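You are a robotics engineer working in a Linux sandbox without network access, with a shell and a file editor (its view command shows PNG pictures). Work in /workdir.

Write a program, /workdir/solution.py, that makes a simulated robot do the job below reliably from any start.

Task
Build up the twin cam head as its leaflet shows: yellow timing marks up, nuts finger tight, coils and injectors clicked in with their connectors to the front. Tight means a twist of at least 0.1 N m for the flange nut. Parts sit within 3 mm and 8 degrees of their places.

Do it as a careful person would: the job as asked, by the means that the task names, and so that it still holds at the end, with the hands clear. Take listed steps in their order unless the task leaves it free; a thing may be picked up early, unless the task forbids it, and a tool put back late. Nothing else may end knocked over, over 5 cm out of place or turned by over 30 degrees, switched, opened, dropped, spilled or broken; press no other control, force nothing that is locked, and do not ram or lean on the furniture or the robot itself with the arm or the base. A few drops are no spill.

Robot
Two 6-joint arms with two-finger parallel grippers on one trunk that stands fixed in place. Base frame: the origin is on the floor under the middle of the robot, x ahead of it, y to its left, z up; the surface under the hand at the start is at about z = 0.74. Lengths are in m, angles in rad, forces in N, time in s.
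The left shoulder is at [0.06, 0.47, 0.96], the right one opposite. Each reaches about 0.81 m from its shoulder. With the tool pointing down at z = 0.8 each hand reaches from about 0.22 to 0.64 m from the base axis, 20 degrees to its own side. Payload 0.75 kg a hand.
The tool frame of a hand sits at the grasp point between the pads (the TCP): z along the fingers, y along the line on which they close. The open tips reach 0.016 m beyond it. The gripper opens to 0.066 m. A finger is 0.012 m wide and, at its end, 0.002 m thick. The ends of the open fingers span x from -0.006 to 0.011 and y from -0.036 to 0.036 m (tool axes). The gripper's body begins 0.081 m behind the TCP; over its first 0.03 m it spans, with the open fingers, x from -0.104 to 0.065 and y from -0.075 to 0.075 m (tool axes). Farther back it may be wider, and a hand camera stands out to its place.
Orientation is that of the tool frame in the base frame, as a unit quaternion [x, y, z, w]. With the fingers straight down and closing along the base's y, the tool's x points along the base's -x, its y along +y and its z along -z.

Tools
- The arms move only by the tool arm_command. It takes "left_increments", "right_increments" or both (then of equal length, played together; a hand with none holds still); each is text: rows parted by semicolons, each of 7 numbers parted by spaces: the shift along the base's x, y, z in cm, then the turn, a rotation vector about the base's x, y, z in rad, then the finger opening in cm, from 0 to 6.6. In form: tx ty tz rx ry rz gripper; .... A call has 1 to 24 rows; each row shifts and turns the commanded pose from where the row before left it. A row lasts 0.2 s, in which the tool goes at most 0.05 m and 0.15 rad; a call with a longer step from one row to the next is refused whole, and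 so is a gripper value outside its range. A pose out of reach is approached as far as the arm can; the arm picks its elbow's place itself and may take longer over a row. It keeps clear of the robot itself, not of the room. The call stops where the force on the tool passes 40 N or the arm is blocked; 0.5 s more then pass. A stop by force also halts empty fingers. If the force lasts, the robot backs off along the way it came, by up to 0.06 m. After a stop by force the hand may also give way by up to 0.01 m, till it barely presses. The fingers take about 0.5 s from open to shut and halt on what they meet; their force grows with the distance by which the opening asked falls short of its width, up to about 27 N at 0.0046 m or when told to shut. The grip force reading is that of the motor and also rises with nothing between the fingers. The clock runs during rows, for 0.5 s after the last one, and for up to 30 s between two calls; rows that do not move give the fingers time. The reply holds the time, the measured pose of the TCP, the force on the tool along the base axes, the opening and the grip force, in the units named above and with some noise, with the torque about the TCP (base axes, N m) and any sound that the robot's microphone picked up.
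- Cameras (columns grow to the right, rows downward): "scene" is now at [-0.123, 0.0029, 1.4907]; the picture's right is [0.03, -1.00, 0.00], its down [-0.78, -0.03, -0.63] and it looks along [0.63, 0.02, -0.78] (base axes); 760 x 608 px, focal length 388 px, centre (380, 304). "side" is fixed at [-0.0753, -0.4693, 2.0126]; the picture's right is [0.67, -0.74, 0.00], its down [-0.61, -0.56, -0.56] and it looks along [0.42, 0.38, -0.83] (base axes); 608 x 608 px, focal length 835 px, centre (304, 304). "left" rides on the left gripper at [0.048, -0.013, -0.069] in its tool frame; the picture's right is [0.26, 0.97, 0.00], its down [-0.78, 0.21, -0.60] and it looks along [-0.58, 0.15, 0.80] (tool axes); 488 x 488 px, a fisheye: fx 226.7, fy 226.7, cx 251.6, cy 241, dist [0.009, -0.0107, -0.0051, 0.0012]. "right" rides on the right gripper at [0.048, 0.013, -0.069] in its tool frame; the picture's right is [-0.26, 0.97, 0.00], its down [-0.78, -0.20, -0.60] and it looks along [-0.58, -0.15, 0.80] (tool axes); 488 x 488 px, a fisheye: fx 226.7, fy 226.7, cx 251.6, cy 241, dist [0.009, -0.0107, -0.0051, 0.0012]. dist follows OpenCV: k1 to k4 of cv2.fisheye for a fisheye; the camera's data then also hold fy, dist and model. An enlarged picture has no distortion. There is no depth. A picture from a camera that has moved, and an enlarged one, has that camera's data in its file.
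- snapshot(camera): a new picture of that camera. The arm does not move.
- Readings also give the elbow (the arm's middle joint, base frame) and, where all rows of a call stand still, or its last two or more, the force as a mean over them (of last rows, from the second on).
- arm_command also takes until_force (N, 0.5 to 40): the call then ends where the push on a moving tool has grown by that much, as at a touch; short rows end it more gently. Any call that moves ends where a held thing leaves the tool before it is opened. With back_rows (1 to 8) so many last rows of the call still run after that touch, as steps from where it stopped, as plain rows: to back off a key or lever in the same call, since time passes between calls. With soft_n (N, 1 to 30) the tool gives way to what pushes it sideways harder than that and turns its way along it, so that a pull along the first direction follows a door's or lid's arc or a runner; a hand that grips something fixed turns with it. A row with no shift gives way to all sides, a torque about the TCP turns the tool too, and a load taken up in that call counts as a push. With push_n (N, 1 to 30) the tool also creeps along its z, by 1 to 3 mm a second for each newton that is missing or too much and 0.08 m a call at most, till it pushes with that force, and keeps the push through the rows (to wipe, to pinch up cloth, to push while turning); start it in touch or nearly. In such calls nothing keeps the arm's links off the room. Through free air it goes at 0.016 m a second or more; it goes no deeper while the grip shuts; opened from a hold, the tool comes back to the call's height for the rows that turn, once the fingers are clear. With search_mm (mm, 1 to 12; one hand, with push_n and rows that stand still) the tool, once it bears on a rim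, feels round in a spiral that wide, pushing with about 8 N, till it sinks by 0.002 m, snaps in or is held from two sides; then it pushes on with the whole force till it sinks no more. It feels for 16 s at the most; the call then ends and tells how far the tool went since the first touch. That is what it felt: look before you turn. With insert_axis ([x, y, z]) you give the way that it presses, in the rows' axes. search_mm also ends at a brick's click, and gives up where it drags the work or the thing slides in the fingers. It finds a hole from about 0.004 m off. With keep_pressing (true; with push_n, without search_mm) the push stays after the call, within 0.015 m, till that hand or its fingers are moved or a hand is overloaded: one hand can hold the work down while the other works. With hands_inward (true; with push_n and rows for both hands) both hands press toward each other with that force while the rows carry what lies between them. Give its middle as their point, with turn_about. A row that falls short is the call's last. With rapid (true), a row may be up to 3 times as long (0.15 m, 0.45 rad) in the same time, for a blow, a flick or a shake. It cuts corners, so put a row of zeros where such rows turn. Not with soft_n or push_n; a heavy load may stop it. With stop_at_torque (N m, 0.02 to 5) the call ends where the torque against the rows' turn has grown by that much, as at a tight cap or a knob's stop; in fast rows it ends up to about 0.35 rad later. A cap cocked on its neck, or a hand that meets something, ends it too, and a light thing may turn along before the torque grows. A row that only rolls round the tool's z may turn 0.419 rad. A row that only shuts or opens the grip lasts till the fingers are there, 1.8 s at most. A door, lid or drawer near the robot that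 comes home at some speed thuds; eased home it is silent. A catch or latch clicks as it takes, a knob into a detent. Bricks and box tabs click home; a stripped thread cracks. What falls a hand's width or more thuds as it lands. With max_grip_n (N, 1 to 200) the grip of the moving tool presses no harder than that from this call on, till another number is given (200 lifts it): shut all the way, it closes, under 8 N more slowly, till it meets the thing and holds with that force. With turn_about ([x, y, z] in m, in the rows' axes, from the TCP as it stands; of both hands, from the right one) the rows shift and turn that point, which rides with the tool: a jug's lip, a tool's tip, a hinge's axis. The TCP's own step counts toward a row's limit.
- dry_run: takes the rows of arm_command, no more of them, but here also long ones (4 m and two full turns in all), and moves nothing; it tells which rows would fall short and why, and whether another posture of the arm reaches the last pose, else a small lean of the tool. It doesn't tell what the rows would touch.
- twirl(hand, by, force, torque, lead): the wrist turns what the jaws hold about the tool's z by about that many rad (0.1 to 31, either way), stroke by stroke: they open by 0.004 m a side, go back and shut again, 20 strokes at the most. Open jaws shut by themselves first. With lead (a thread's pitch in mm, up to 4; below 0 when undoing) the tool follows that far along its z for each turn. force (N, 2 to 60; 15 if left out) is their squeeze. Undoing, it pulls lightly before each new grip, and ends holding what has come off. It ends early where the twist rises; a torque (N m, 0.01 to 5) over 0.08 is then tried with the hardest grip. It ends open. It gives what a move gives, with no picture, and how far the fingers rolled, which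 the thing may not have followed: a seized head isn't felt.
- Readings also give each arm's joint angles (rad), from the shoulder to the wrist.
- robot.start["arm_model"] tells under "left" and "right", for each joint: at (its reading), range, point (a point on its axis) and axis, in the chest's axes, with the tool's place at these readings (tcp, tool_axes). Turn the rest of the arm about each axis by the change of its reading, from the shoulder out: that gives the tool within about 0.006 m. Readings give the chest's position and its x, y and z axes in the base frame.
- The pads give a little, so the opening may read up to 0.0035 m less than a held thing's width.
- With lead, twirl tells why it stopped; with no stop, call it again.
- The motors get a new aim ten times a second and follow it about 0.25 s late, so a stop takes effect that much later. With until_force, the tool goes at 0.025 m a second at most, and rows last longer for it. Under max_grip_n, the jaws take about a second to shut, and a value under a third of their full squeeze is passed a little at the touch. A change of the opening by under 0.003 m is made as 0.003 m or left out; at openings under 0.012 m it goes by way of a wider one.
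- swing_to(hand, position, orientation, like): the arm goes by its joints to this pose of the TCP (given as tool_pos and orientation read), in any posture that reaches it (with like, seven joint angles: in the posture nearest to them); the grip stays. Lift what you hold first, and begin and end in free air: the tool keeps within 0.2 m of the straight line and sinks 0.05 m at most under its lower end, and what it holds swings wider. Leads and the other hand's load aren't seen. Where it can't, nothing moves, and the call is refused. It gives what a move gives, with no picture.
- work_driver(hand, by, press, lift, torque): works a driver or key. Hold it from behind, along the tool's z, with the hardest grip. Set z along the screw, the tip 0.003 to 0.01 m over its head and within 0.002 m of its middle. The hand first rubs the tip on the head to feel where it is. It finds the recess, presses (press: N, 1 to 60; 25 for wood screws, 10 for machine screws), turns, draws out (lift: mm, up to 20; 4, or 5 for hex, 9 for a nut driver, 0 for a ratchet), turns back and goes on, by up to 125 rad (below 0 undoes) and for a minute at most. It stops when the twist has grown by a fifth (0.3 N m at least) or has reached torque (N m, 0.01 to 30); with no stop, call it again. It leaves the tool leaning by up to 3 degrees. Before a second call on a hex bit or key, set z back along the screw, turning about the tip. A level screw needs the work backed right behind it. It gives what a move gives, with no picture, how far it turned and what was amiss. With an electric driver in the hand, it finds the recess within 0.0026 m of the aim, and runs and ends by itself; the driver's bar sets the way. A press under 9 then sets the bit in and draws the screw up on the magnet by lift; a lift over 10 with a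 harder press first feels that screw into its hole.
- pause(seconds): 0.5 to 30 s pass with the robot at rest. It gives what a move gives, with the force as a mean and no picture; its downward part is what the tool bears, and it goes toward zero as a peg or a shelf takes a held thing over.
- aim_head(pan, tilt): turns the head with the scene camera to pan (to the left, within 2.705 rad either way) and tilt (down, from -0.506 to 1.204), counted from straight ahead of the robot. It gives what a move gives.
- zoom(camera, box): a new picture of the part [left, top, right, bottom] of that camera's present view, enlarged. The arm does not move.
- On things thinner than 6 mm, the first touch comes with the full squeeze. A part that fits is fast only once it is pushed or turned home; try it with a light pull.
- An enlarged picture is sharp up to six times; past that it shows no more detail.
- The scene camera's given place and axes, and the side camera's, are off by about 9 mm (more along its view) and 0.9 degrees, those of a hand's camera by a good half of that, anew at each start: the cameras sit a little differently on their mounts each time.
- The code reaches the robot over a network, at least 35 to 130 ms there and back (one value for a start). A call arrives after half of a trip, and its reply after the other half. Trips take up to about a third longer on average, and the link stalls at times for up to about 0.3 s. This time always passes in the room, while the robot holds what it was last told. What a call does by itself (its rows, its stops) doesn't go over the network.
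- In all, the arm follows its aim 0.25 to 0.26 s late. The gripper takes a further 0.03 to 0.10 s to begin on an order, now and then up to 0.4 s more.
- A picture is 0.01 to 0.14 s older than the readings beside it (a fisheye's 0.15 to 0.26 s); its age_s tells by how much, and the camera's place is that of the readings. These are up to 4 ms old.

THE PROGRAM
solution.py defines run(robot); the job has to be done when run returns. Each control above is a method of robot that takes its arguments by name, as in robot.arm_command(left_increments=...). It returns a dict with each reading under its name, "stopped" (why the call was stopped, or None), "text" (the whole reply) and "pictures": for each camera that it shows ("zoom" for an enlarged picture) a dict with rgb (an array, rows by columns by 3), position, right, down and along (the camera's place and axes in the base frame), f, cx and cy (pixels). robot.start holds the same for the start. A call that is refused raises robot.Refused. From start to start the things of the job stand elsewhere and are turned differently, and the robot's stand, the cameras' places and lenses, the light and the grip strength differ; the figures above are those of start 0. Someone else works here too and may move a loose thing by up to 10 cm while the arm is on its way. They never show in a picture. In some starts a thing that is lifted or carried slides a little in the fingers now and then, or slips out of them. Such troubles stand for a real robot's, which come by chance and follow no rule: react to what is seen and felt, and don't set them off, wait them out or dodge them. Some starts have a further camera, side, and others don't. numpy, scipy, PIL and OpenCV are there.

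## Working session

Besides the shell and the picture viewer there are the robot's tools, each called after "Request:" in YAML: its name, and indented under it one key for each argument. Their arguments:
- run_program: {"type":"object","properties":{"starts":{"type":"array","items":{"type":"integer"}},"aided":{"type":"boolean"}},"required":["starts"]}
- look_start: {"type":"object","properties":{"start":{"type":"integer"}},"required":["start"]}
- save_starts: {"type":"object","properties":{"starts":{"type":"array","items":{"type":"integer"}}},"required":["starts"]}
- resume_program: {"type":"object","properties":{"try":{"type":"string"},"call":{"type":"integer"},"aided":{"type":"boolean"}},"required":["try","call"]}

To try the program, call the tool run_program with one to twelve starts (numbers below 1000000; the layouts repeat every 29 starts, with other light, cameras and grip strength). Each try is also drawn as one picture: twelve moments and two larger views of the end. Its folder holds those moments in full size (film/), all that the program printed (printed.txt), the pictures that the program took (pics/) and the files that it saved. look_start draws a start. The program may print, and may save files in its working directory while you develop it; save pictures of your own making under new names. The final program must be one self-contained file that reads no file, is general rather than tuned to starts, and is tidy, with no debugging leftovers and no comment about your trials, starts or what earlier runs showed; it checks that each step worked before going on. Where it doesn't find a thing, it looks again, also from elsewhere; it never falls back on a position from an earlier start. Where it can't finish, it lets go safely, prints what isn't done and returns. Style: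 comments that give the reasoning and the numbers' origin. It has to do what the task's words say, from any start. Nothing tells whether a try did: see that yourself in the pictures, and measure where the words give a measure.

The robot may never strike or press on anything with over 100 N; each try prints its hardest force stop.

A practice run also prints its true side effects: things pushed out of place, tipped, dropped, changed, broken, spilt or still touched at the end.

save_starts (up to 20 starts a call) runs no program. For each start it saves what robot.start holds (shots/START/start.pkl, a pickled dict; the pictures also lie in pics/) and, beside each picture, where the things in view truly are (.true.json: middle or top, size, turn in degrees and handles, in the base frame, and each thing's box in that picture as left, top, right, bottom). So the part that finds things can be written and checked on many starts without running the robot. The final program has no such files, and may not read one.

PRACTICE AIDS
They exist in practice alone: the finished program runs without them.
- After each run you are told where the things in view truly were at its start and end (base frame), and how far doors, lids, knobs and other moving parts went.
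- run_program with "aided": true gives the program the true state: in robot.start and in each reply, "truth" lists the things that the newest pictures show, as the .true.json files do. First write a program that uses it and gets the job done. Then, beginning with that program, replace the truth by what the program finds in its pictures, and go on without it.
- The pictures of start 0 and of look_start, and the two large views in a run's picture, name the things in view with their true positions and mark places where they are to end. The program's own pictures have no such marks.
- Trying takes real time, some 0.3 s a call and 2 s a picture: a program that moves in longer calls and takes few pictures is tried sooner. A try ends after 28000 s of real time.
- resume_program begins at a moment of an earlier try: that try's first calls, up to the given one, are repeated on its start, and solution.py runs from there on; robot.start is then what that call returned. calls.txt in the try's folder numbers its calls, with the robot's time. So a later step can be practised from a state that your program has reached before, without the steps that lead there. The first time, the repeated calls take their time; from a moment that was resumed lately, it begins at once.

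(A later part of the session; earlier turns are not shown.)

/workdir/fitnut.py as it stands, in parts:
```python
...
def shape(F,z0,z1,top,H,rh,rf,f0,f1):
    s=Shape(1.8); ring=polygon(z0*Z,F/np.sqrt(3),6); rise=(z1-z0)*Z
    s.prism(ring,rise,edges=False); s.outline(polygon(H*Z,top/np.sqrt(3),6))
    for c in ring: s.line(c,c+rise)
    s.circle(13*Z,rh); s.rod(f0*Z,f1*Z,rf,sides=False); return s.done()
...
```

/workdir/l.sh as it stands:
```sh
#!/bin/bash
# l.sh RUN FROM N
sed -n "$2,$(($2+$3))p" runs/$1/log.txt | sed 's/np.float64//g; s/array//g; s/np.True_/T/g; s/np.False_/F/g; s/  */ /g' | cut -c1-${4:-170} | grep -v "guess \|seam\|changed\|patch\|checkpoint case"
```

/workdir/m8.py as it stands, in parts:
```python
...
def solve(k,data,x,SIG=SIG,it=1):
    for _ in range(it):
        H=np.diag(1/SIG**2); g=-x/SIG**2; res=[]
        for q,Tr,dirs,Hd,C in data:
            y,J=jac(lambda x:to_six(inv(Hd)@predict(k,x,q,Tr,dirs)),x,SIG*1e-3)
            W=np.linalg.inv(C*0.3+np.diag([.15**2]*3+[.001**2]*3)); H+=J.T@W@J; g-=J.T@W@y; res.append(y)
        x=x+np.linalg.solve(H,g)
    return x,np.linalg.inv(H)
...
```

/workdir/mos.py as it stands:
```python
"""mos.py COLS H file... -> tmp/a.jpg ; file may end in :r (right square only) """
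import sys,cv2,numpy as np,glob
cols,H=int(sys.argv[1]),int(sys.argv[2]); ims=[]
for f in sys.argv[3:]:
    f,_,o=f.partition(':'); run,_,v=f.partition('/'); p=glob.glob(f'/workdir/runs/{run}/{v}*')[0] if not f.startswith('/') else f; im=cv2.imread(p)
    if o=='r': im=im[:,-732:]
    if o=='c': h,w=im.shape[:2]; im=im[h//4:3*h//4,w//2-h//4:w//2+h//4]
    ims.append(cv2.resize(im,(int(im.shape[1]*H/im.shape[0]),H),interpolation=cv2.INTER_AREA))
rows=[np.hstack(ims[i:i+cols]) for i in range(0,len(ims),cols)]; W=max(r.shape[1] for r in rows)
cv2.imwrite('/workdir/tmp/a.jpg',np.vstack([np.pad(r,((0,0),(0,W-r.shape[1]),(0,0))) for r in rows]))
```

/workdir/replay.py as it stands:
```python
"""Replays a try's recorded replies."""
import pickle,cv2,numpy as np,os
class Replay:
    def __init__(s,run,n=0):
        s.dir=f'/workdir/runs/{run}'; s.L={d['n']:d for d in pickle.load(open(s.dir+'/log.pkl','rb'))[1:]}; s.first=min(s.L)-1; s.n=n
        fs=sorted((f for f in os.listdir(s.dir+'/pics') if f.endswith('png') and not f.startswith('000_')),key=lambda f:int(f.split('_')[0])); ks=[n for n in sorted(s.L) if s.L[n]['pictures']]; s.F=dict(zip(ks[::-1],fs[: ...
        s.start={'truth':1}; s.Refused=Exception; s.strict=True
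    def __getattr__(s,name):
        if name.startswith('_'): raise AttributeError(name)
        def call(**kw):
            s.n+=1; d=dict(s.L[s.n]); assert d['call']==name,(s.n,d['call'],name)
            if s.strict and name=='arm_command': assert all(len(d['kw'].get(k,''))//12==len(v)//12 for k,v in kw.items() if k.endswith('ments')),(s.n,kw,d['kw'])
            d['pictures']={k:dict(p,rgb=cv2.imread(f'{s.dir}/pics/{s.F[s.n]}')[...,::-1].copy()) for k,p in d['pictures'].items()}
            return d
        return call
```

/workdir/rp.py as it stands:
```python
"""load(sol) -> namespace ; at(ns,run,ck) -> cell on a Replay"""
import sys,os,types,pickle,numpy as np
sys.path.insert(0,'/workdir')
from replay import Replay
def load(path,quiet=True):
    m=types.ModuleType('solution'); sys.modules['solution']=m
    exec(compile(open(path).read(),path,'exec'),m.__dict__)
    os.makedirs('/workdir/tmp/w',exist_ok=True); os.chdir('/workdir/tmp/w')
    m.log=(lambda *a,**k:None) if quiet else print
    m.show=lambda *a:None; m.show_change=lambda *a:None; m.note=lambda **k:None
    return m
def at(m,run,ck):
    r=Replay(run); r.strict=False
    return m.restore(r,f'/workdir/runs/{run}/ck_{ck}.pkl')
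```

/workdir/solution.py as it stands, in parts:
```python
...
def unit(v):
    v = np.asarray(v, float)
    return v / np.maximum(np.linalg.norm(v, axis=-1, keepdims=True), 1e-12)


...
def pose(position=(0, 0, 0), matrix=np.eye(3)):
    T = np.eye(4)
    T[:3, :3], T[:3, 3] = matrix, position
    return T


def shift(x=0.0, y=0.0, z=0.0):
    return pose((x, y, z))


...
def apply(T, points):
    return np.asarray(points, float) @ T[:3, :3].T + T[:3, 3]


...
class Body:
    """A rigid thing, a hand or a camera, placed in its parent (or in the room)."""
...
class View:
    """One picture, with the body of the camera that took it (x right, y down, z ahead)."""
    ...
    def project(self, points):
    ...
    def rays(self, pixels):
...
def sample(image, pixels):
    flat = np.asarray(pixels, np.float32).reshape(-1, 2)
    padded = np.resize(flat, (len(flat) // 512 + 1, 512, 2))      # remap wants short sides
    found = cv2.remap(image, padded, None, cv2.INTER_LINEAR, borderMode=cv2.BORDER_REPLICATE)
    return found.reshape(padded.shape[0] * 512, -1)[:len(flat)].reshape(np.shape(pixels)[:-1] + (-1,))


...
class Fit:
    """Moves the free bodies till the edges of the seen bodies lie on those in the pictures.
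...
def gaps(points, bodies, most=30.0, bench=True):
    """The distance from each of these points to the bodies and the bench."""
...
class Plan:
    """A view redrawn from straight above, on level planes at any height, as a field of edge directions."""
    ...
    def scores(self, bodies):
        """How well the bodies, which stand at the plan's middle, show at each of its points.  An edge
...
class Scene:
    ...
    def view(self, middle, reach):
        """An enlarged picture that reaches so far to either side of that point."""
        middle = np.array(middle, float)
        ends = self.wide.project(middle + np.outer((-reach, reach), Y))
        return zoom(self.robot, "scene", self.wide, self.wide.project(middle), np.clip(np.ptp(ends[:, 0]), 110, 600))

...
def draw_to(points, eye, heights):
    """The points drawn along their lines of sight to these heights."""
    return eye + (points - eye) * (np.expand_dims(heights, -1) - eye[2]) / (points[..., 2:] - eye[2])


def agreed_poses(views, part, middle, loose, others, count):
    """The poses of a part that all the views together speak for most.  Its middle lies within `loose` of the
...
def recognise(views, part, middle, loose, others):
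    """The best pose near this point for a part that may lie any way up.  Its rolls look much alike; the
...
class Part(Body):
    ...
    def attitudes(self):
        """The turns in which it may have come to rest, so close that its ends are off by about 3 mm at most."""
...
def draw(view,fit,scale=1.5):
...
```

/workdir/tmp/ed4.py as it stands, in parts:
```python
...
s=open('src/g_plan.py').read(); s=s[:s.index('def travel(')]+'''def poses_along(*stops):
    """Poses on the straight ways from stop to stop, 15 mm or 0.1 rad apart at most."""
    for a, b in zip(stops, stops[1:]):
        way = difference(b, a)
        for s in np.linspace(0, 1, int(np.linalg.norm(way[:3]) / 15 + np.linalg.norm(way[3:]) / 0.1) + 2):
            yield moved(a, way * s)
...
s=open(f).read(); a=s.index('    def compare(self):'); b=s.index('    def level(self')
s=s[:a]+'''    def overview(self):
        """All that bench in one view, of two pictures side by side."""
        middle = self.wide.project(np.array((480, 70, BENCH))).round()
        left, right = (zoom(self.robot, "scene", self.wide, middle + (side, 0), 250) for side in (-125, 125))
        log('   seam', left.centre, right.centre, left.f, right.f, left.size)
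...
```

```bash
cd /workdir && ./l.sh 060_start59 395 14; echo; ./l.sh 060_start58 291 22; echo; ./l.sh 060_start58 459 50 150 | grep -v "down\|poised\|go miss\|grasp"
```

```text
 LOST tappet [538.92 161.7 843.61 0.07 0.66 -29.08] None None t 965.6
TROUBLE the tappet slipped out of the fingers ('v068', ([547., 152., 752.]), [(([550., 99., 823.]), 0, 24.0), (([550., 63., 823.]), 0, -178.0)])
===== fit_tappet [-45. 26. 71.] attempt 1 t 965.6 call 558
 [v069] look tappet marks 0.65 part 0.51 0.50 [ -0.21 -0.02 -10.34 -0.32 -1.25 0. ] hand [ 0.05 -0.06 -0. 0. 0.01 -0. ]
 SEATED? tappet [ -0.21 -0.02 -10.34 -0.3 -1.26 0. ]
== checkpoint s06 call 561
===== fit_tappet [-45. 62. 71.] attempt 0 t 966.7 call 561
 grasp tappet left merit 0.85 tool [ 0.17 0. -0.98] [ 1.58 0. 15.28]
 grasp tappet left merit 0.85 tool [ 0.17 0. -0.98] [ 1.58 0. 15.28]
 grasp tappet left merit 1.00 tool [ 0.17 0. -0.98] [ 1.58 0. 15.28]

 LOST tappet [585.74 488.07 874.11 0.28 0.13 0.21] None thud, thud, thud, thud t 756.5
TROUBLE the tappet slipped out of the fingers ('v049', ([580., 481., 755.]), [(([525., 481., 755.]), 0, -90.0), (([525., 429., 755.]), 0, -90.0)])
===== fit_tappet [45. 62. 71.] attempt 1 t 756.5 call 418
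 [site430] trials 0.19 0.27 0.23 0.16 0.30 0.17 0.22 0.24
 [v050] site [584.64 492.27 754. ] 34 -> 0.00 [534.28 488.42 777.44] lean 9
 [site441] trials 0.20 0.22 0.20 0.20 0.21 0.18 0.26 0.20
 [v051] site [584.42 488.55 755.45] 20 -> 0.00 [584.54 488.78 745.77] lean 110
 [site452] trials 0.40 0.63 0.32 0.40 0.31 0.50 0.37 0.48
 [v052] site [584.42 488.55 754. ] 140 -> 0.50 [528.83 435.88 756.12] lean 0
 FOUND tappet 0.50 True [528.83 435.88 756.12] z [-0. -0. 1.] ('v053', ([524., 429., 756.]), [(([525., 429., 755.]), 0, -90.0), (([525., 377., 755.]), 0, -90.0)])
 grasp tappet left merit 0.13 tool [ 0.34 0. -0.94] [ 3.01 0. 16.09]
 grasp tappet left merit 0.13 tool [ 0.34 0. -0.94] [ 3.01 0. 16.09]
 grasp tappet left merit 0.97 tool [ 0.17 0. -0.98] [ 1.58 0. 15.28]
 [v054] look tappet marks 0.77 part 0.90 0.89 [-0.39 0.25 -0.77 -0.13 0.33 -0. ] hand [ 0.14 -0.09 -0.21 -0.01 -0.05 -0.01]
 at [ 0.31 -0.31 -0.13 0.17 -0.21 0.05]
 grip 26.6 [ 0.42 -0.3 -0.16 0.19 -0.26 0.07] 25.9
 lifted [ 0.62 -0.18 25.14 0.19 -0.04 0. ] [ 0.3 -0.1 -5.5] t 838.9 call 466
 [v055] look tappet marks 0.76 part 0.70 0.77 [ 0.42 -0.11 -0.5 -0.84 0.63 -0. ] hand [-0.03 0.03 0.02 -0. -0.09 0.02]

 LOST tappet [554.76 104.24 886.19 -0.08 -0.18 -44.88] None None t 1245.8
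TROUBLE the tappet slipped out of the fingers ('v084', ([548., 97., 752.]), [(([550., 63., 823.]), 0, -159.0), (([542., 116., 836.]), 0, -161.0)])
===== fit_tappet [-45. -26. 71.] attempt 1 t 1245.8 call 694
 [v085] look tappet marks 0.75 part 0.11 0.21 [ -0.02 0.07 -10.4 -0.45 -0.98 0. ] hand [ 0.12 -0.05 0.22 0.02 0.11 -0.01]
 [v086] look tappet marks 0.63 part 0.21 0.17 [ 0.32 -0.67 -10.12 -1.5 -3.13 0. ] hand [-0.02 0.1 0.02 -0.05 -0.02 -0.01]
 [v087] look tappet marks 0.69 part 0.24 0.34 [-0.71 -0.17 -9.34 10.34 2.59 0. ] hand [-0.05 -0.01 0.1 0. 0. 0.01]
 [v088] look tappet marks 0.68 part 0.38 0.44 [ 0.04 0.18 1.07 -4.04 0.36 -0. ] hand [ 0.1 -0.07 -0.12 -0.03 -0.05 0. ]
 [v089] look tappet marks 0.69 part 0.18 0.22 [-4.11 -1.46 23.62 -2.39 -5.88 -0. ] hand [-0.04 -0.01 0.06 -0. -0.02 -0.01]
TROUBLE the tappet is not in its seat ('v090', ([550., 99., 823.]), [(([542., 116., 836.]), 0, -161.0), (([550., 63., 823.]), 0, -159.0)])
===== fit_tappet [-45. -26. 71.] attempt 2 t 1265.2 call 714
 [v091] spot tappet 0.09 [ 2.37 1.85 0.03 -0.01 0.02 -0. ]
 [site728] trials 0.81 0.84 0.46 0.42 0.39 0.80 0.39 0.35
 [v092] site [547.32 125.45 826. ] 42 -> 0.85 [548.93 123.45 835.91] lean 1
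 FOUND tappet 0.85 True [548.93 123.45 835.91] z [ 0.01 -0. 1. ] ('v093', ([542., 116., 836.]), [(([542., 116., 836.]), 0, -161.0), (([550., 63., 823.
 [site740] trials 0.22 0.20 0.26 0.26 0.22 0.21 0.22 0.40
 [v094] site [526.57 384.82 754. ] 33 -> 0.40 [528.14 386.99 743.15] lean 121
 [site751] trials 0.18 0.20 0.26 0.22 0.18 0.20 0.31 0.23
 [v095] site [526.69 333.79 754. ] 33 -> 0.00 [534.82 334.23 751.45] lean 79
 [site762] trials 0.21 0.16 0.21 0.17 0.20 0.22 0.16 0.25
 [v096] site [529.82 384.1 755.75] 20 -> 0.00 [527.31 386.71 744.45] lean 116
 [site773] trials 0.26 0.23 0.23 0.19 0.19 0.31 0.20 0.18
 [v097] site [524.81 436.57 754. ] 34 -> 0.00 [513.8 465.1 756.18] lean 30
 [site784] trials 0.15 0.22 0.25 0.27 0.22 0.23 0.22 0.22
 [v098] site [634.09 187.52 834. ] 31 -> 0.00 [600.46 174.39 850.34] lean 93
 [site796] trials 0.34 0.26 0.38 0.25 0.31 0.25 0.28 0.24
 [v099] site [535.23 122.79 838. ] 42 -> 0.43 [547.64 150.11 842.85] lean 92
 [site807] trials 0.40 0.35 0.59 0.38 0.34 0.28 0.53 0.32
 [v100] site [529.82 384.1 754. ] 140 -> 0.53 [529.21 488.28 754.86] lean 0
 FOUND tappet 0.53 True [529.21 488.28 754.86] z [-0. -0.01 1. ] ('v101', ([525., 481., 755.]), [(([525., 481., 755.]), 0, -90.0), (([640., 187., 823.
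 [v102] look tappet marks 0.65 part 0.67 0.63 [ 0.1 0.1 -0.1 -0.65 0.65 -0.05] hand [-0.08 -0.04 0.06 -0. -0.01 -0. ]
 at [-0.26 0.5 -0.55 -0.46 -0.98 -0.11]
 grip 26.6 [-0.33 0.57 -0.68 -0.41 -0.95 -0.12] 25.8
```

```bash
cd /workdir && F="down\|poised\|go miss\|trials\|lower"; ./l.sh 060_start58 734 14 190| grep -v "$F"; echo; ./l.sh 060_start58 800 14 190| grep -v "$F"; echo; ./l.sh 060_start59 582 40 190| grep -v "trials"
```

```text
 LOST injector [657.8 491.28 834.57 1.36 -3.98 27.92] None None t 2650.2
TROUBLE the injector slipped out of the fingers ('v177', ([647., 480., 775.]), [])
===== click_in [-100. -44. 110.] attempt 1 t 2650.2 call 1465
 [v178] site [643.18 510.11 762. ] 64 -> 0.59 [666.66 448.66 774.41] lean 3
 [v179] site [651.28 488.44 774.7 ] 20 -> 0.00 [653.02 500.37 762.94] lean 127
 [v180] site [651.28 488.44 754. ] 140 -> 0.67 [665.88 449.55 774.69] lean 4
 FOUND injector 0.67 True [665.88 449.55 774.69] z [0.06 0.04 1. ] ('v181', ([661., 441., 775.]), [])
 grasp injector left merit 0.93 tool [ 0.42 0. -0.91] [ 3.63 0. -23.31]
 grasp injector left merit -1.34 tool [ 0.41 0.09 -0.91] [ 3.55 0.75 -23.31]

 [v203] site [666.36 449.45 798. ] 120 -> 0.00 [659.21 362.39 804.67] lean 41
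 [v204] site [666.36 449.45 754. ] 140 -> 0.00 [652.06 496.55 757.73] lean 132
 FOUND injector 0.60 True [666.68 449.04 774.11] z [0.05 0.02 1. ] ('v205', ([662., 441., 774.]), [])
 grasp injector left merit 0.93 tool [ 0.42 0. -0.91] [ 3.63 0. -23.31]
 grasp injector left merit -9.00 tool [ 0.42 0. -0.91] [ 3.63 0. -23.31]
TROUBLE no hand can get at the injector ('v206', ([662., 441., 774.]), [])
===== click_in [-100. -44. 110.] attempt 5 t 3212.6 call 1725
 [v207] site [666.68 449.04 774.11] 20 -> 0.56 [664.22 442.45 774.24] lean 3
 [v208] site [642.54 510.34 762. ] 65 -> 0.56 [662.69 452.37 774.61] lean 4

 LOST injector [485.25 211. 931.89 -0.5 0.65 0.74] None thud t 1572.2
TROUBLE the injector slipped out of the fingers ('v110', ([487., 202., 772.]), [])
===== click_in [-100. 44. 110.] attempt 2 t 1572.2 call 896
 [v111] site [375.77 252.55 754. ] 27 -> 0.63 [378.25 258.34 748.19] lean 90
 [v112] site [478.31 210.63 771.9 ] 20 -> 0.00 [482.46 211.26 796.39] lean 97
 [v113] site [657.4 454.55 762. ] 35 -> 0.00 [643.88 448.37 770.22] lean 118
 [v114] site [478.31 210.63 802. ] 120 -> 0.38 [491.63 185.88 802.68] lean 48
 [v115] site [478.31 210.63 754. ] 140 -> 0.00 [488.77 162.94 775.71] lean 28
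 FOUND injector 0.63 True [378.25 258.34 748.19] z [ 0.99 -0.16 -0.01] ('v116', ([388., 251., 748.]), [])
 grasp injector left merit 0.94 tool [ 0.42 0. -0.91] [ 3.63 0. -23.31]
 grasp injector left merit -1.15 tool [ 0.41 0.09 -0.91] [ 3.55 0.75 -23.31]
 righting injector left 84 936 64 merit 0.67 tool [-0.19 -0.07 -0.98] closing [ 0.15 0.98 -0.1 ] at [ 0. 2.14 -40.38] lean 90
 [v117] look injector marks 0.8 part 0.57 0.58 [ 0.01 0.05 -0.44 -1.47 0.09 1.39] hand [-0.06 -0.03 0.18 0.01 0.05 0.01]
 at [-0.42 -0.35 0.33 0.08 -0.49 -0.41]
 grip 16.4 [-0.52 -0.58 0.42 0.04 -0.47 -0.39] 31.0
 lifted [-1.42 -0.5 24.97 0.23 -0.32 -0.3 ] [-0.9 2.3 -5.4] t 1715.1 call 966
 put down injector 90 [417.13 322.24 748.42] lean 90 tool [-0.15 0.06 -0.99]
 [v118] look injector marks 0.78 part 0.67 0.68 [ 0.18 -2.48 0.63 7.79 1.68 -3.93] hand [-0.29 -0.05 0.02 -0.07 -0.01 0. ]
 lower [ 1.51 1.87 12.63 0.18 -0.27 -0.02] 14.8
 lower [ 1.74 1.63 12.53 0.15 -0.28 -0.13] 16.6
TROUBLE something is in the way of the injector ('v119', ([403., 335., 761.]), [])
===== click_in [-100. 44. 110.] attempt 3 t 1724.6 call 974
 put down injector 90 [417.13 322.26 748.59] lean 90 tool [-0.28 0.1 -0.95]
```

```bash
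cd /workdir && F="down \[\|poised\|go miss\|trials\|lower\|site\|lifted\|fit_\|merit 0.9"; ./l.sh 060_start61 566 125 175| grep -v "$F"
```

```text
 LOST coil [488.9 269.51 999.11 0.14 0.96 0.13] None thud t 1619.8
TROUBLE the coil slipped out of the fingers ('v104', ([487., 267., 793.]), [])
===== click_in [ 0. -44. 151.] attempt 1 t 1619.8 call 849
 FOUND coil 0.75 True [454.81 313.54 753.53] z [-0.75 0.66 0.06] ('v106', ([462., 311., 754.]), [])
 grasp coil left merit 0.84 tool [ 0.71 0. -0.71] [ 2.83 0. -11.17]
 grasp coil left merit -5.66 tool [ 0.77 0. -0.64] [ 2.57 0. -10.94]
 [v107] look coil marks 0.64 part 0.85 0.85 [ 0.16 0.09 -0.14 0.43 0.41 0.31] hand [ 0.04 -0.05 -0.03 0.01 -0. 0.02]
 at [ 1.07 0.26 0.93 -0. 0.02 -0.65]
 grip 20.4 [ 1.44 0.03 1.1 0.03 -0.02 -0.86] 26.2
 put down coil 78 [649.45 387.92 855.13] lean 0 tool [ 0.43 -0.61 -0.67]
 [v108] look coil marks 0.84 part 0.70 0.70 [ 0.1 0.41 -0.09 -0.87 0.52 0.7 ] hand [ 0.01 -0.07 -0.05 0.01 0.03 -0.02]
 ENTER True [ 0.64 -0.51 -9.21 0.37 -0.09 0.05] call 883
 FOUND coil 0.79 True [657.32 390.76 796.1 ] z [-0. 0. 1.] ('v110', ([665., 388., 796.]), [])
 grasp coil left merit -9.00 tool [ 0.42 0. -0.91] [ 3.63 0. -12.31]
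 righting coil left 45 2160 73 merit 0.61 tool [ 0.7 0.24 -0.67] closing [-0.32 0.95 -0. ] at [ -0.74 0. -32.67] lean 0
 [v111] look coil marks 0.81 part 0.84 0.87 [-0.27 0.43 -0.23 -0.14 0.26 0.94] hand [ 0.28 -0.07 -0.14 0.04 0.05 0.04]
 at [ 2.73 -1.54 10.62 -0.29 -1.58 0.45]
TROUBLE the fingers do not get to the coil ('v112', ([665., 388., 796.]), [])
===== click_in [ 0. -44. 151.] attempt 2 t 1765.4 call 910
 FOUND coil 0.80 True [657.02 391.25 796.09] z [-0. 0. 1.] ('v114', ([665., 388., 796.]), [])
 grasp coil left merit 0.84 tool [ 0.71 0. -0.71] [ 2.83 0. -11.17]
 grasp coil left merit -9.00 tool [ 0.42 0. -0.91] [ 3.63 0. -12.31]
 righting coil left 46 2160 72 merit 0.61 tool [ 0.6 0.23 -0.77] closing [-0.35 0.94 -0. ] at [ -0.64 0. -11.77] lean 0
 [v115] look coil marks 0.84 part 0.73 0.78 [-0.38 0.34 -0.52 -0.08 0.23 0.05] hand [ 0.14 0.08 -0.13 -0.07 0. -0.05]
 at [ 0.3 -0.76 0.36 -0.38 0.09 0.26]
 grip 29.5 [ 0.42 -0.72 0.46 -0.36 0.06 0.21] 26.6
 put down coil 45 [649.45 387.92 855.13] lean 0 tool [ 0.11 -0.63 -0.77]
 [v116] look coil marks 0.8 part 0.83 0.82 [-0.06 0.26 0.08 -0.18 -0.24 0.11] hand [0.05 0.41 0.18 0.01 0.07 0. ]
 ENTER True [ 1.94 1.06 -9.7 -0.1 0.59 -0.23] call 947
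 FOUND coil 0.78 True [651. 380.94 796.19] z [ 0. -0. 1.] ('v118', ([658., 378., 796.]), [])
 grasp coil left merit -1.19 tool [ 0.42 0. -0.91] [ 3.63 0. -12.31]
 righting coil left 84 2160 105 merit 0.35 tool [ 0.13 -0.73 -0.67] closing [0.98 0.18 0. ] at [ -1.95 0. -59.76] lean 0
 [v119] look coil marks 0.85 part 0.65 0.65 [ 0.3 -0.02 -0.05 0.04 0.23 -0.21] hand [-0. -0.01 -0.05 -0.02 0.01 0. ]
 at [ 0.62 -0.45 1.29 0.11 -0.09 -0.21]
 grip 23.6 [ 0.58 -0.57 1.19 -0.11 -0.25 -0.59] 27.0
 put down coil 54 [649.45 387.92 855.13] lean 0 tool [ 0.37 -0.65 -0.67]
 [v120] look coil marks 0.82 part 0.67 0.67 [-0.78 0.2 -0.72 -0.42 0.85 0.12] hand [ 0.05 0.08 -0.08 -0.06 0.03 -0.02]
 ENTER True [-1.7 -0.66 -8.29 0.2 -1.13 0.39] call 983
 FOUND coil 0.79 True [653.31 381.42 796.19] z [-0. 0. 1.] ('v122', ([661., 378., 796.]), [])
 grasp coil left merit -1.22 tool [ 0.42 0. -0.91] [ 3.63 0. -12.31]
 righting coil left 40 2160 155 merit 0.58 tool [ 0.26 -0.46 -0.85] closing [0.87 0.49 0. ] at [ -1.39 0. -60.23] lean 0
 [v123] look coil marks 0.68 part 0.80 0.80 [ 0.46 -0.14 -0.02 -0.07 0.38 0.06] hand [0.01 0.01 0.02 0.01 0.01 0. ]
 at [-0.3 -0.37 -0.18 -0.18 0.49 0.1 ]
 grip 23.2 [-0.44 -0.26 -0.3 -0.14 0.52 0.08] 26.7
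 put down coil 45 [649.45 387.92 855.13] lean 0 tool [ 0.08 -0.52 -0.85]
 [v124] look coil marks 0.78 part 0.59 0.59 [ 0.16 -0.13 0.23 0.12 0.16 -0.07] hand [ 0.01 0.14 -0.04 -0.03 0.01 0. ]
 press [ -0.78 1.08 -14.56] -0.4
 ENTER True [ -0.06 0.12 -14.57 0.53 0.52 -0.46] call 1016
 FOUND coil 0.78 True [650.25 380.64 796.23] z [ 0. -0. 1.] ('v126', ([658., 378., 796.]), [])
 grasp coil left merit -1.19 tool [ 0.42 0. -0.91] [ 3.63 0. -12.31]
 righting coil left 85 2160 106 merit 0.34 tool [ 0.13 -0.73 -0.67] closing [0.98 0.17 0. ] at [ -1.95 0. -59.76] lean 0
```

```bash
cd /workdir && python3 mos.py 1 480 060_start58/v178 060_start58/v179 060_start63/v064 && ./l.sh 060_start63 374 16 150 | grep -v trials
```

```text
 LOST injector [504.1 294.32 875.49 0. 0.29 0.01] None None t 935.8
TROUBLE the injector slipped out of the fingers ('v060', ([489., 285., 772.]), [])
===== click_in [-100. -44. 110.] attempt 1 t 935.8 call 555
 [v061] site [524.66 266.37 754. ] 30 -> 0.00 [530.06 268.79 765.71] lean 63
 [v062] site [497.36 294.32 771.81] 20 -> 0.00 [501.73 279.52 771.12] lean 36
 [v063] site [672.09 511.33 762. ] 41 -> 0.36 [674.19 452.61 776.04] lean 24
 [v064] site [497.36 294.32 754. ] 140 -> 0.00 [488.96 170.62 790.1 ] lean 41
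 not found injector 0.36 False [497.36 294.32 771.75] z [0. 0. 1.] ('v065', ([489., 285., 772.]), [])
TROUBLE the injector is nowhere to be seen ('v066', ([489., 285., 772.]), [])
===== click_in [-100. -44. 110.] attempt 2 t 1015.9 call 604
```

View /workdir/tmp/a.jpg

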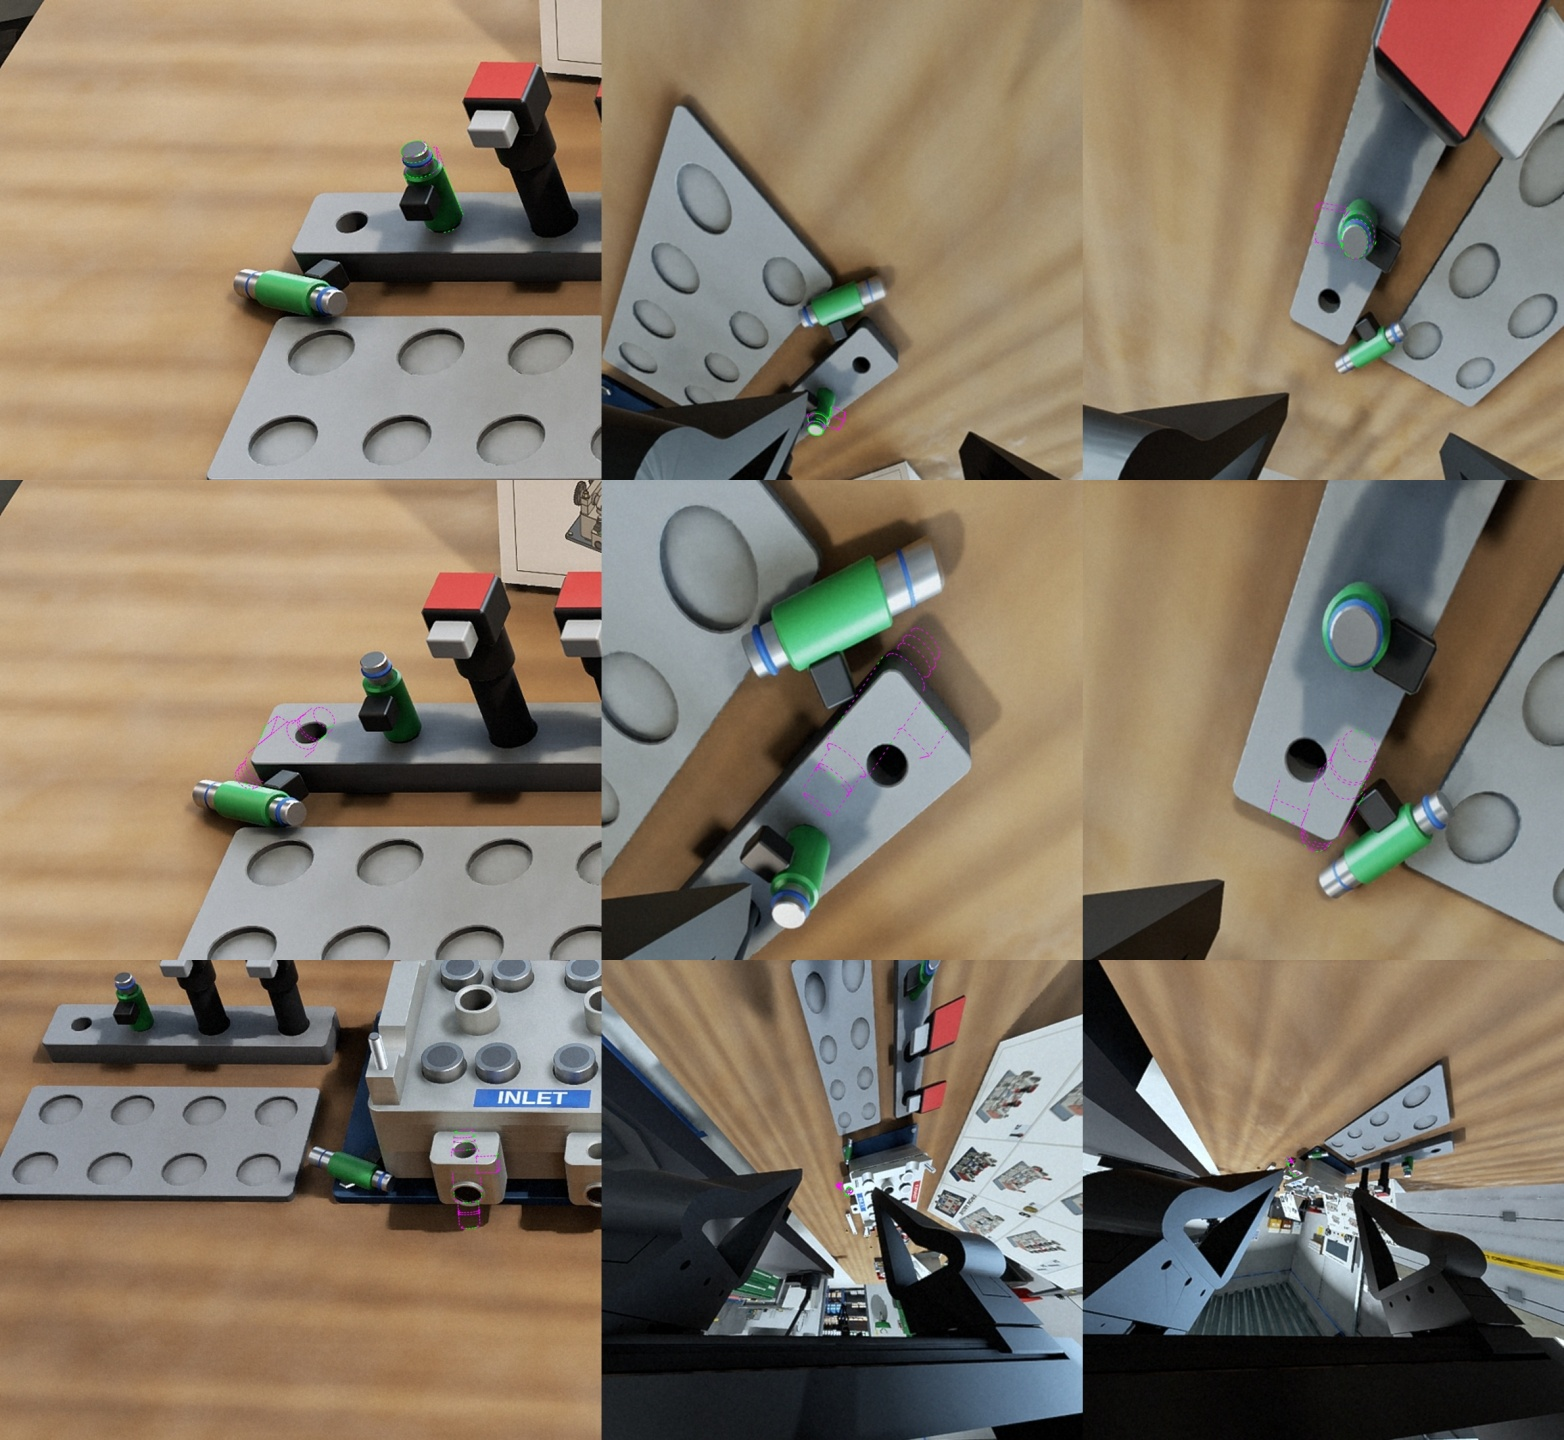

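```bash
cd /workdir && rm -rf runs/060_*/pics; df -h . | tail -1; ls runs/060_*/site*.pkl | wc -l; du -sh runs/060_start58; grep -n "site1\|trials" runs/060_start58/log.txt | sed -n '/^7[34]/p' | head; grep -A1 "site5[6-9]" runs/060_start63/log.txt | head; cat > site.py <<'E'
import sys,pickle,time,numpy as np; sys.path.insert(0,'/workdir')
from rp import load
import cv2
np.set_printoptions(precision=2,suppress=True,linewidth=200)
_sh={}
def get(m,path):
    d=pickle.load(open(path if path[0]=='/' else '/workdir/runs/%s.pkl'%path,'rb')); K={k.name:k for k in (m.Tappet,m.Camshaft,m.Bridge,m.Nut,m.Injector,m.Coil)}
    def body(n,T):
        if n in K: return K[n](T)
        if n not in _sh: _sh[n]=getattr(m,n+'_shape')()
        return m.Body(n,T,_sh[n])
    views=[m.View(dict(rgb=v[0],f=v[1],cx=v[2][0],cy=v[2][1],**(dict(model='fisheye',dist=v[4]) if len(v)>4 and v[4] is not None else {})),m.Body('c',v[3])) for v in d['views']]
    return d,views,body(d['part'],d['T']),[body(*o) for o in d['others'] if o[0]!='something']
def picture(m,views,part,others,h=480):
    fit=m.Fit(views,[part],{},others,(1,)); return np.hstack([m.draw(v,fit,h/v.rgb.shape[0])[:h-1] for v in views])[...,::-1]
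E
mv site.py st.py; cat > tmp/r2.py <<'E'
import sys; sys.path.insert(0,'/workdir')
from st import *
m=load('/workdir/solution.py',quiet=False)
for p in sys.argv[1:]:
    d,views,part,others=get(m,p); print(p,d['middle'],d['loose'],[round(v.f) for v in views])
    for T in list(m.agreed_poses(views,part,d['middle'],d['loose'],others,8)): print('  ',m.apply(T,part.middle),T[:3,2])
    t=time.time(); r=m.recognise(views,part,d['middle'],d['loose'],others); print(r.quality,m.apply(r.T,part.middle),r.T[:3,2],time.time()-t)
E
```

```text
/dev/vda        252G   55G   27G  68% /
449
1.2G	runs/060_start58
740:   [site1478]   trials 0.31 0.24 0.17 0.53 0.40 0.17 0.23 0.14
742:   [site1490]   trials 0.14 0.14 0.14 0.14 0.13 0.14 0.14 0.15
744:   [site1501]   trials 0.22 0.26 0.30 0.28 0.26 0.54 0.22 0.18
   [site567]   trials 0.19 0.22 0.16 0.17 0.08 0.14 0.27 0.21
  [v061]   site [524.66 266.37 754.  ] 30 -> 0.00 [530.06 268.79 765.71] lean 63
   [site578]   trials 0.10 0.15 0.17 0.08 0.20 0.06 0.09 0.14
  [v062]   site [497.36 294.32 771.81] 20 -> 0.00 [501.73 279.52 771.12] lean 36
   [site590]   trials 0.35 0.23 0.30 0.22 0.20 0.20 0.23 0.16
  [v063]   site [672.09 511.33 762.  ] 41 -> 0.36 [674.19 452.61 776.04] lean 24
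```

```bash
cd /workdir && python3 tmp/r2.py 060_start58/site1478 060_start63/site567; python3 mos.py 1 480 060_start63/v061
```

```text
060_start58/site1478 [643.18 510.11 762.  ] 63.94355130413347 [2712, 273, 271]
   [662.19 455.83 775.73] [-0.13 -0.08  0.99]
   [650.72 520.28 753.  ] [-0.97  0.19 -0.16]
   [653.87 448.54 789.94] [ 0.16 -0.27  0.95]
   [667.77 452.11 775.73] [-0.14  0.08  0.99]
   [659.64 459.56 781.42] [-0.15 -0.43  0.89]
   [653.9  487.67 764.37] [ 0.07  0.99 -0.16]
   [653.15 499.07 761.52] [-0.11  0.8  -0.59]
   [660.33 459.55 775.73] [-1.   -0.06  0.  ]
   trials 0.34 0.59 0.57 0.40 0.37 0.21 0.17 0.20
0.6210658926700557 [666.58 449.45 774.29] [0.05 0.03 1.  ] 5.900276184082031
060_start63/site567 [524.66 266.37 754.  ] 29.74554456082344 [2197, 442, 431]
   [503.77 251.2  776.26] [-0.59  0.01  0.81]
   [533.37 273.95 759.21] [0.32 0.95 0.  ]
   [498.92 249.27 781.94] [-0.42  0.16  0.89]
   [536.51 257.92 762.05] [-0.79  0.17 -0.59]
   [488.04 268.   790.47] [-0.5   0.31  0.81]
   [493.45 253.57 790.47] [-0.64 -0.3   0.71]
   [529.01 269.17 762.05] [0.09 0.95 0.31]
   [527.15 267.96 770.57] [0.21 0.87 0.45]
   trials 0.15 0.19 0.17 0.22 0.15 0.08 0.20 0.20
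0 [530.16 268.43 768.58] [0.18 0.87 0.45] 3.1841790676116943
```

View /workdir/tmp/a.jpg

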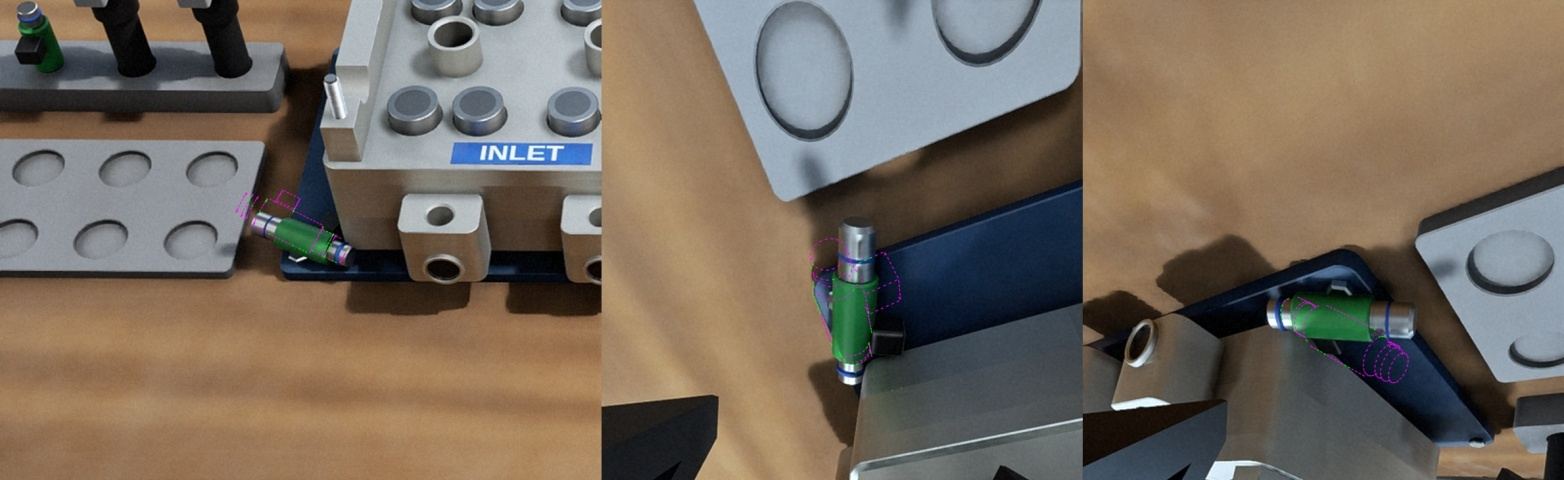

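```bash
cd /workdir && cat > tmp/r3.py <<'E'
import sys; sys.path.insert(0,'/workdir')
from st import *
m=load('/workdir/solution.py',quiet=False)
d,views,part,others=get(m,'060_start63/site567')
def tri(px):
    A=np.zeros((3,3)); b=np.zeros(3)
    for v,p in zip(views,px):
        r=v.rays(np.array(p)*v.rgb.shape[0]/480); P=np.eye(3)-np.outer(r,r); A+=P; b+=P@v.camera.T[:3,3]
    x=np.linalg.solve(A,b); print([v.project(x)*480/v.rgb.shape[0]-p for v,p in zip(views,px)]); return x
tip=tri([(256,221),(857-602,224),(1413-1083,321)]); top=tri([(348,255),(850-602,381),(1270-1083,313)]); print(tip,top,np.linalg.norm(tip-top))
z=m.unit(top-tip); step=np.clip(part.reach/18,1.2,3); middle=d['middle']
plans=[m.Plan(v,middle,d['loose']+part.reach+part.rise,step) for v in views]
A=sorted(part.attitudes(),key=lambda T:-T[:3,2]@z)[:3]
ims=[]
for a in A:
    T=m.pose(top,a[:3,:3]); c=m.apply(T,part.middle); print(a[:3,2],z,c,m.gaps(c[None],others))
    part.T=m.shift(*middle)@a@m.shift(*-part.middle); row=[]
    for pl,v in zip(plans,views):
        S=pl.scores([part]).astype(np.float32); at=(m.draw_to(c,v.camera.T[:3,3],middle[2])-middle)[:2]/step+pl.size//2
        k=np.unravel_index(S.argmax(),S.shape); print('  ',m.sample(S,at),at,S.max(),k[::-1]); row.append(np.clip(S*400+128,0,255))
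    ims.append(np.hstack(row))
ims=[np.dstack([ims[0]]*3),np.hstack([m.sample(pl.image,pl.view.project(pl.points+760*m.Z))[...,::-1] for pl in plans])]
cv2.imwrite('/workdir/tmp/a.jpg',cv2.resize(np.vstack(ims).astype(np.uint8),None,fx=4,fy=4,interpolation=0))
E
python3 tmp/r3.py
```

```text
[array([-0.23,  0.15]), array([ 0.36, -0.6 ]), array([-0.64,  0.2 ])]
[array([ 1.35, -0.31]), array([-1.38, -2.16]), array([-0.46,  1.3 ])]
[537.55 294.74 757.57] [511.73 236.36 758.62] 63.83960246041274
[-0.47 -0.88  0.  ] [-0.4  -0.91  0.02] [520.74 267.51 758.62] [11.92]
   [0.04] [54.02 55.47] 0.18332481 (np.int64(75), np.int64(81))
   [0.08] [51.23 53.57] 0.1639609 (np.int64(50), np.int64(55))
   [0.1] [54.58 51.94] 0.18063118 (np.int64(64), np.int64(18))
[-0.32 -0.95  0.  ] [-0.4  -0.91  0.02] [515.75 268.54 758.62] [11.92]
   [0.05] [51.37 56.01] 0.19906253 (np.int64(85), np.int64(106))
   [0.14] [48.53 54.12] 0.17582391 (np.int64(50), np.int64(54))
   [0.03] [51.84 52.5 ] 0.16370235 (np.int64(64), np.int64(19))
[-0.44 -0.89  0.16] [-0.4  -0.91  0.02] [519.68 267.4  753.65] [6.95]
   [0.05] [51.22 54.48] 0.19410315 (np.int64(85), np.int64(103))
   [0.09] [51.43 54.62] 0.17428593 (np.int64(50), np.int64(54))
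   [0.02] [51.19 54.74] 0.17847854 (np.int64(62), np.int64(24))
```

View /workdir/tmp/a.jpg

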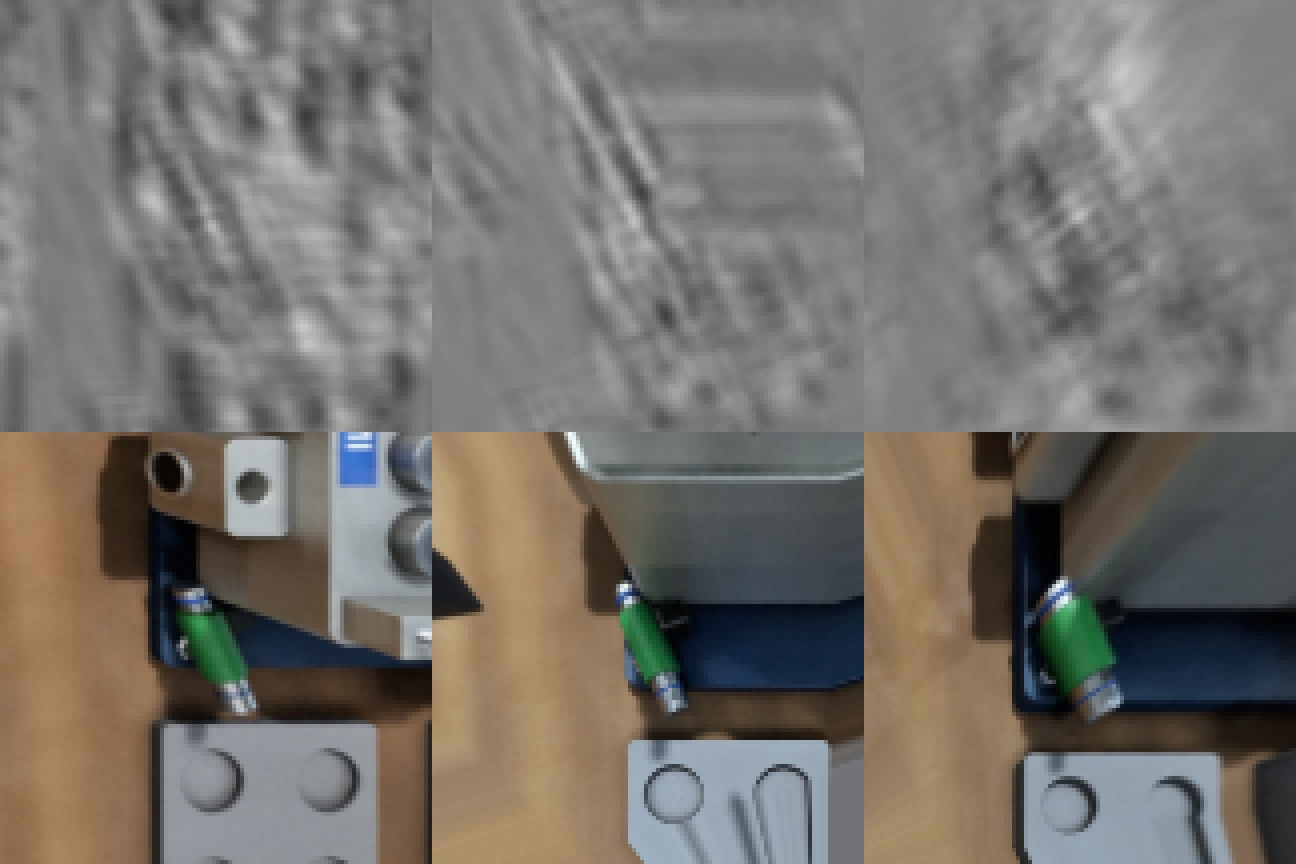

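```bash
cd /workdir && for r in 58 59 60 61 62 63; do grep -n -B12 "fingers do not get" runs/060_start$r/log.txt | grep "righting\|  at \|look" | sed 's/  */ /g; s/righting//; s/marks.*part/q/; s/hand \[.*//' | cut -c1-150; done | head -48
```

```text
133- [v017] look tappet q 0.87 0.87 [-0.08 0.14 -0.16 0.12 -0.47 0. ] 
142- [v018] look tappet q 0.85 0.85 [-0.16 0.08 0.16 -0.03 -0.08 0. ] 
143- at [ 0.22 -1.52 5.28 -0.33 -0.1 -0.36]
196-  tappet left 93 480 2 merit 0.08 tool [ 0.24 -0.22 -0.95] closing [-0.97 -0.11 -0.22] at [-0. -0.9 11.56] lean 51
198- [v033] look tappet q 0.85 0.88 [ 0.33 -0.74 -0.4 0.67 0.13 0.16] 
199- at [ 0.07 -2.1 3.11 -0.14 -0.04 0.04]
590-  tappet left 100 344 46 merit 0.58 tool [ 0.08 0.06 -1. ] closing [-0.52 0.85 0.01] at [ 0.03 -4. 12.35] lean 91
593- [v125] look tappet q 0.41 0.48 [ 3.24 0.76 0.15 0.99 5.99 -0.02] 
594- at [ 1.5 -0.96 6.13 -0.06 -0.56 0.26]
661-  tappet left 165 348 8 merit 0.08 tool [ 0.15 -0.03 -0.99] closing [0.87 0.48 0.11] at [ 0.9 -3.35 12.36] lean 91
664- [v151] look tappet q 0.14 0.18 [-4.63 -0.99 2.35 0.19 -1.69 -0. ] 
665- at [-1.91 -0.31 3.51 0.32 -0.21 0.24]
137-  tappet left 111 532 1 merit 0.06 tool [ 0.4 0.09 -0.91] closing [-0.13 0.99 0.04] at [-0. -0.95 11.69] lean 48
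140- [v021] look tappet q 0.63 0.70 [-0.1 -1.71 0.37 -2.4 -0.34 0.01] 
141- at [-0.23 -1.75 3.47 -0.39 -0.68 -0.95]
699-  coil left 90 936 154 merit 0.83 tool [-0.39 -0.36 -0.85] closing [ 0.49 0.7 -0.52] at [ 0.49 0.85 -58.17] lean 87
701- [v138] look coil q 0.77 0.77 [-0.28 -0.61 -1.74 1.37 -0.47 1.08] 
702- at [ 2.69 0.15 8.57 -0.46 -0.08 -0.27]
745-  coil left 89 924 142 merit 0.68 tool [-0.38 -0.31 -0.87] closing [ 0.52 0.7 -0.48] at [ 1.29 2.24 -58.46] lean 87
747- [v151] look coil q 0.80 0.80 [-0.26 -0.37 -1.66 1.5 -0.33 -1.52] 
748- at [ 1.86 -1.22 9.66 -0.68 0.33 0.35]
1476-  coil left 95 2160 43 merit 0.28 tool [ 0.07 -0.4 -0.91] closing [-0.98 -0.18 -0. ] at [ -1.07 0. -13.4 ] lean 0
1478- [v315] look coil q 0.87 0.90 [-0.37 -0.07 1.33 -0.9 2.24 -0.91] 
1479- at [ 1.49 0.09 4.68 0.12 -0.7 -0.15]
115-  tappet left 13 348 46 merit 0.57 tool [-0.07 -0.38 -0.92] closing [-0.37 0.87 -0.33] at [-1.45 -2.5 10.05] lean 69
118- [v015] look tappet q 0.40 0.49 [ 3.49 -1.25 -1.42 3.98 -1.71 0.01] 
119- at [ 1.84 -0.08 5.05 0.28 -0.08 0.27]
136-  tappet left 48 340 51 merit 0.41 tool [-0.1 -0.4 -0.91] closing [-0.48 0.82 -0.31] at [-0.59 -0.59 11.44] lean 74
139- [v021] look tappet q 0.50 0.64 [-0.44 0.24 -1.42 3.9 -2.25 -0. ] 
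140- at [ 0.89 1.15 4.7 0.46 -0.88 0.84]
412- [v072] look tappet q 0.68 0.76 [ 0.03 -0.03 -1. -0.17 0.93 -0. ] 
421- [v073] look tappet q 0.78 0.84 [-0.12 -0.02 0. -0.04 -0.04 0. ] 
422- at [ 2.11 -1.64 5.34 -0.74 -0.47 -0.67]
451-  tappet left -6 344 85 merit 0.71 tool [ 0.63 0.24 -0.73] closing [-0.42 0.9 -0.06] at [ 0.48 -1.79 9.04] lean 75
454- [v081] look tappet q 0.62 0.70 [-0.25 -0.46 -1.25 0.41 1.47 -0.02] 
455- at [-1.39 0.71 4.55 0.05 -0.09 -0.55]
847- [v178] look coil q 0.77 0.74 [-0.44 0.31 0.05 -0.42 -0.33 1.84] 
848- at [ 0.26 -0.16 5.84 0.17 0.53 0.13]
913- [v190] look coil q 0.77 0.81 [-0.73 0.31 0.48 -0.02 0.42 2.29] 
923- [v191] look coil q 0.74 0.75 [-1.06 -0.27 0.71 -0.11 0.52 2.17] 
924- at [ 2.42 -0.59 5.83 -0.23 -0.62 -0.68]
936- [v195] look coil q 0.70 0.76 [-0.5 -0.68 0.19 0.06 0.71 1.84] 
937- at [ 1.63 -0.4 3.17 -0.07 0.05 -0.37]
496-  injector left 65 2076 2 merit 0.25 tool [ 0.11 0.25 -0.96] closing [-0.89 0.45 0.02] at [ 0.27 0.07 -18.96] lean 1
498- [v087] look injector q 0.74 0.76 [-0.43 -0.41 -0.25 0.25 -1.19 2.07] 
499- at [ 4.04 1.66 15.32 0.13 -1.21 0.33]
510-  injector left 84 2112 4 merit 0.25 tool [ 0.11 0.25 -0.96] closing [-0.89 0.45 0.01] at [ 0.27 0.07 -18.96] lean 1
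512- [v091] look injector q 0.73 0.75 [-0.43 -0.13 -0.17 -0.24 -0.51 1.59] 
```

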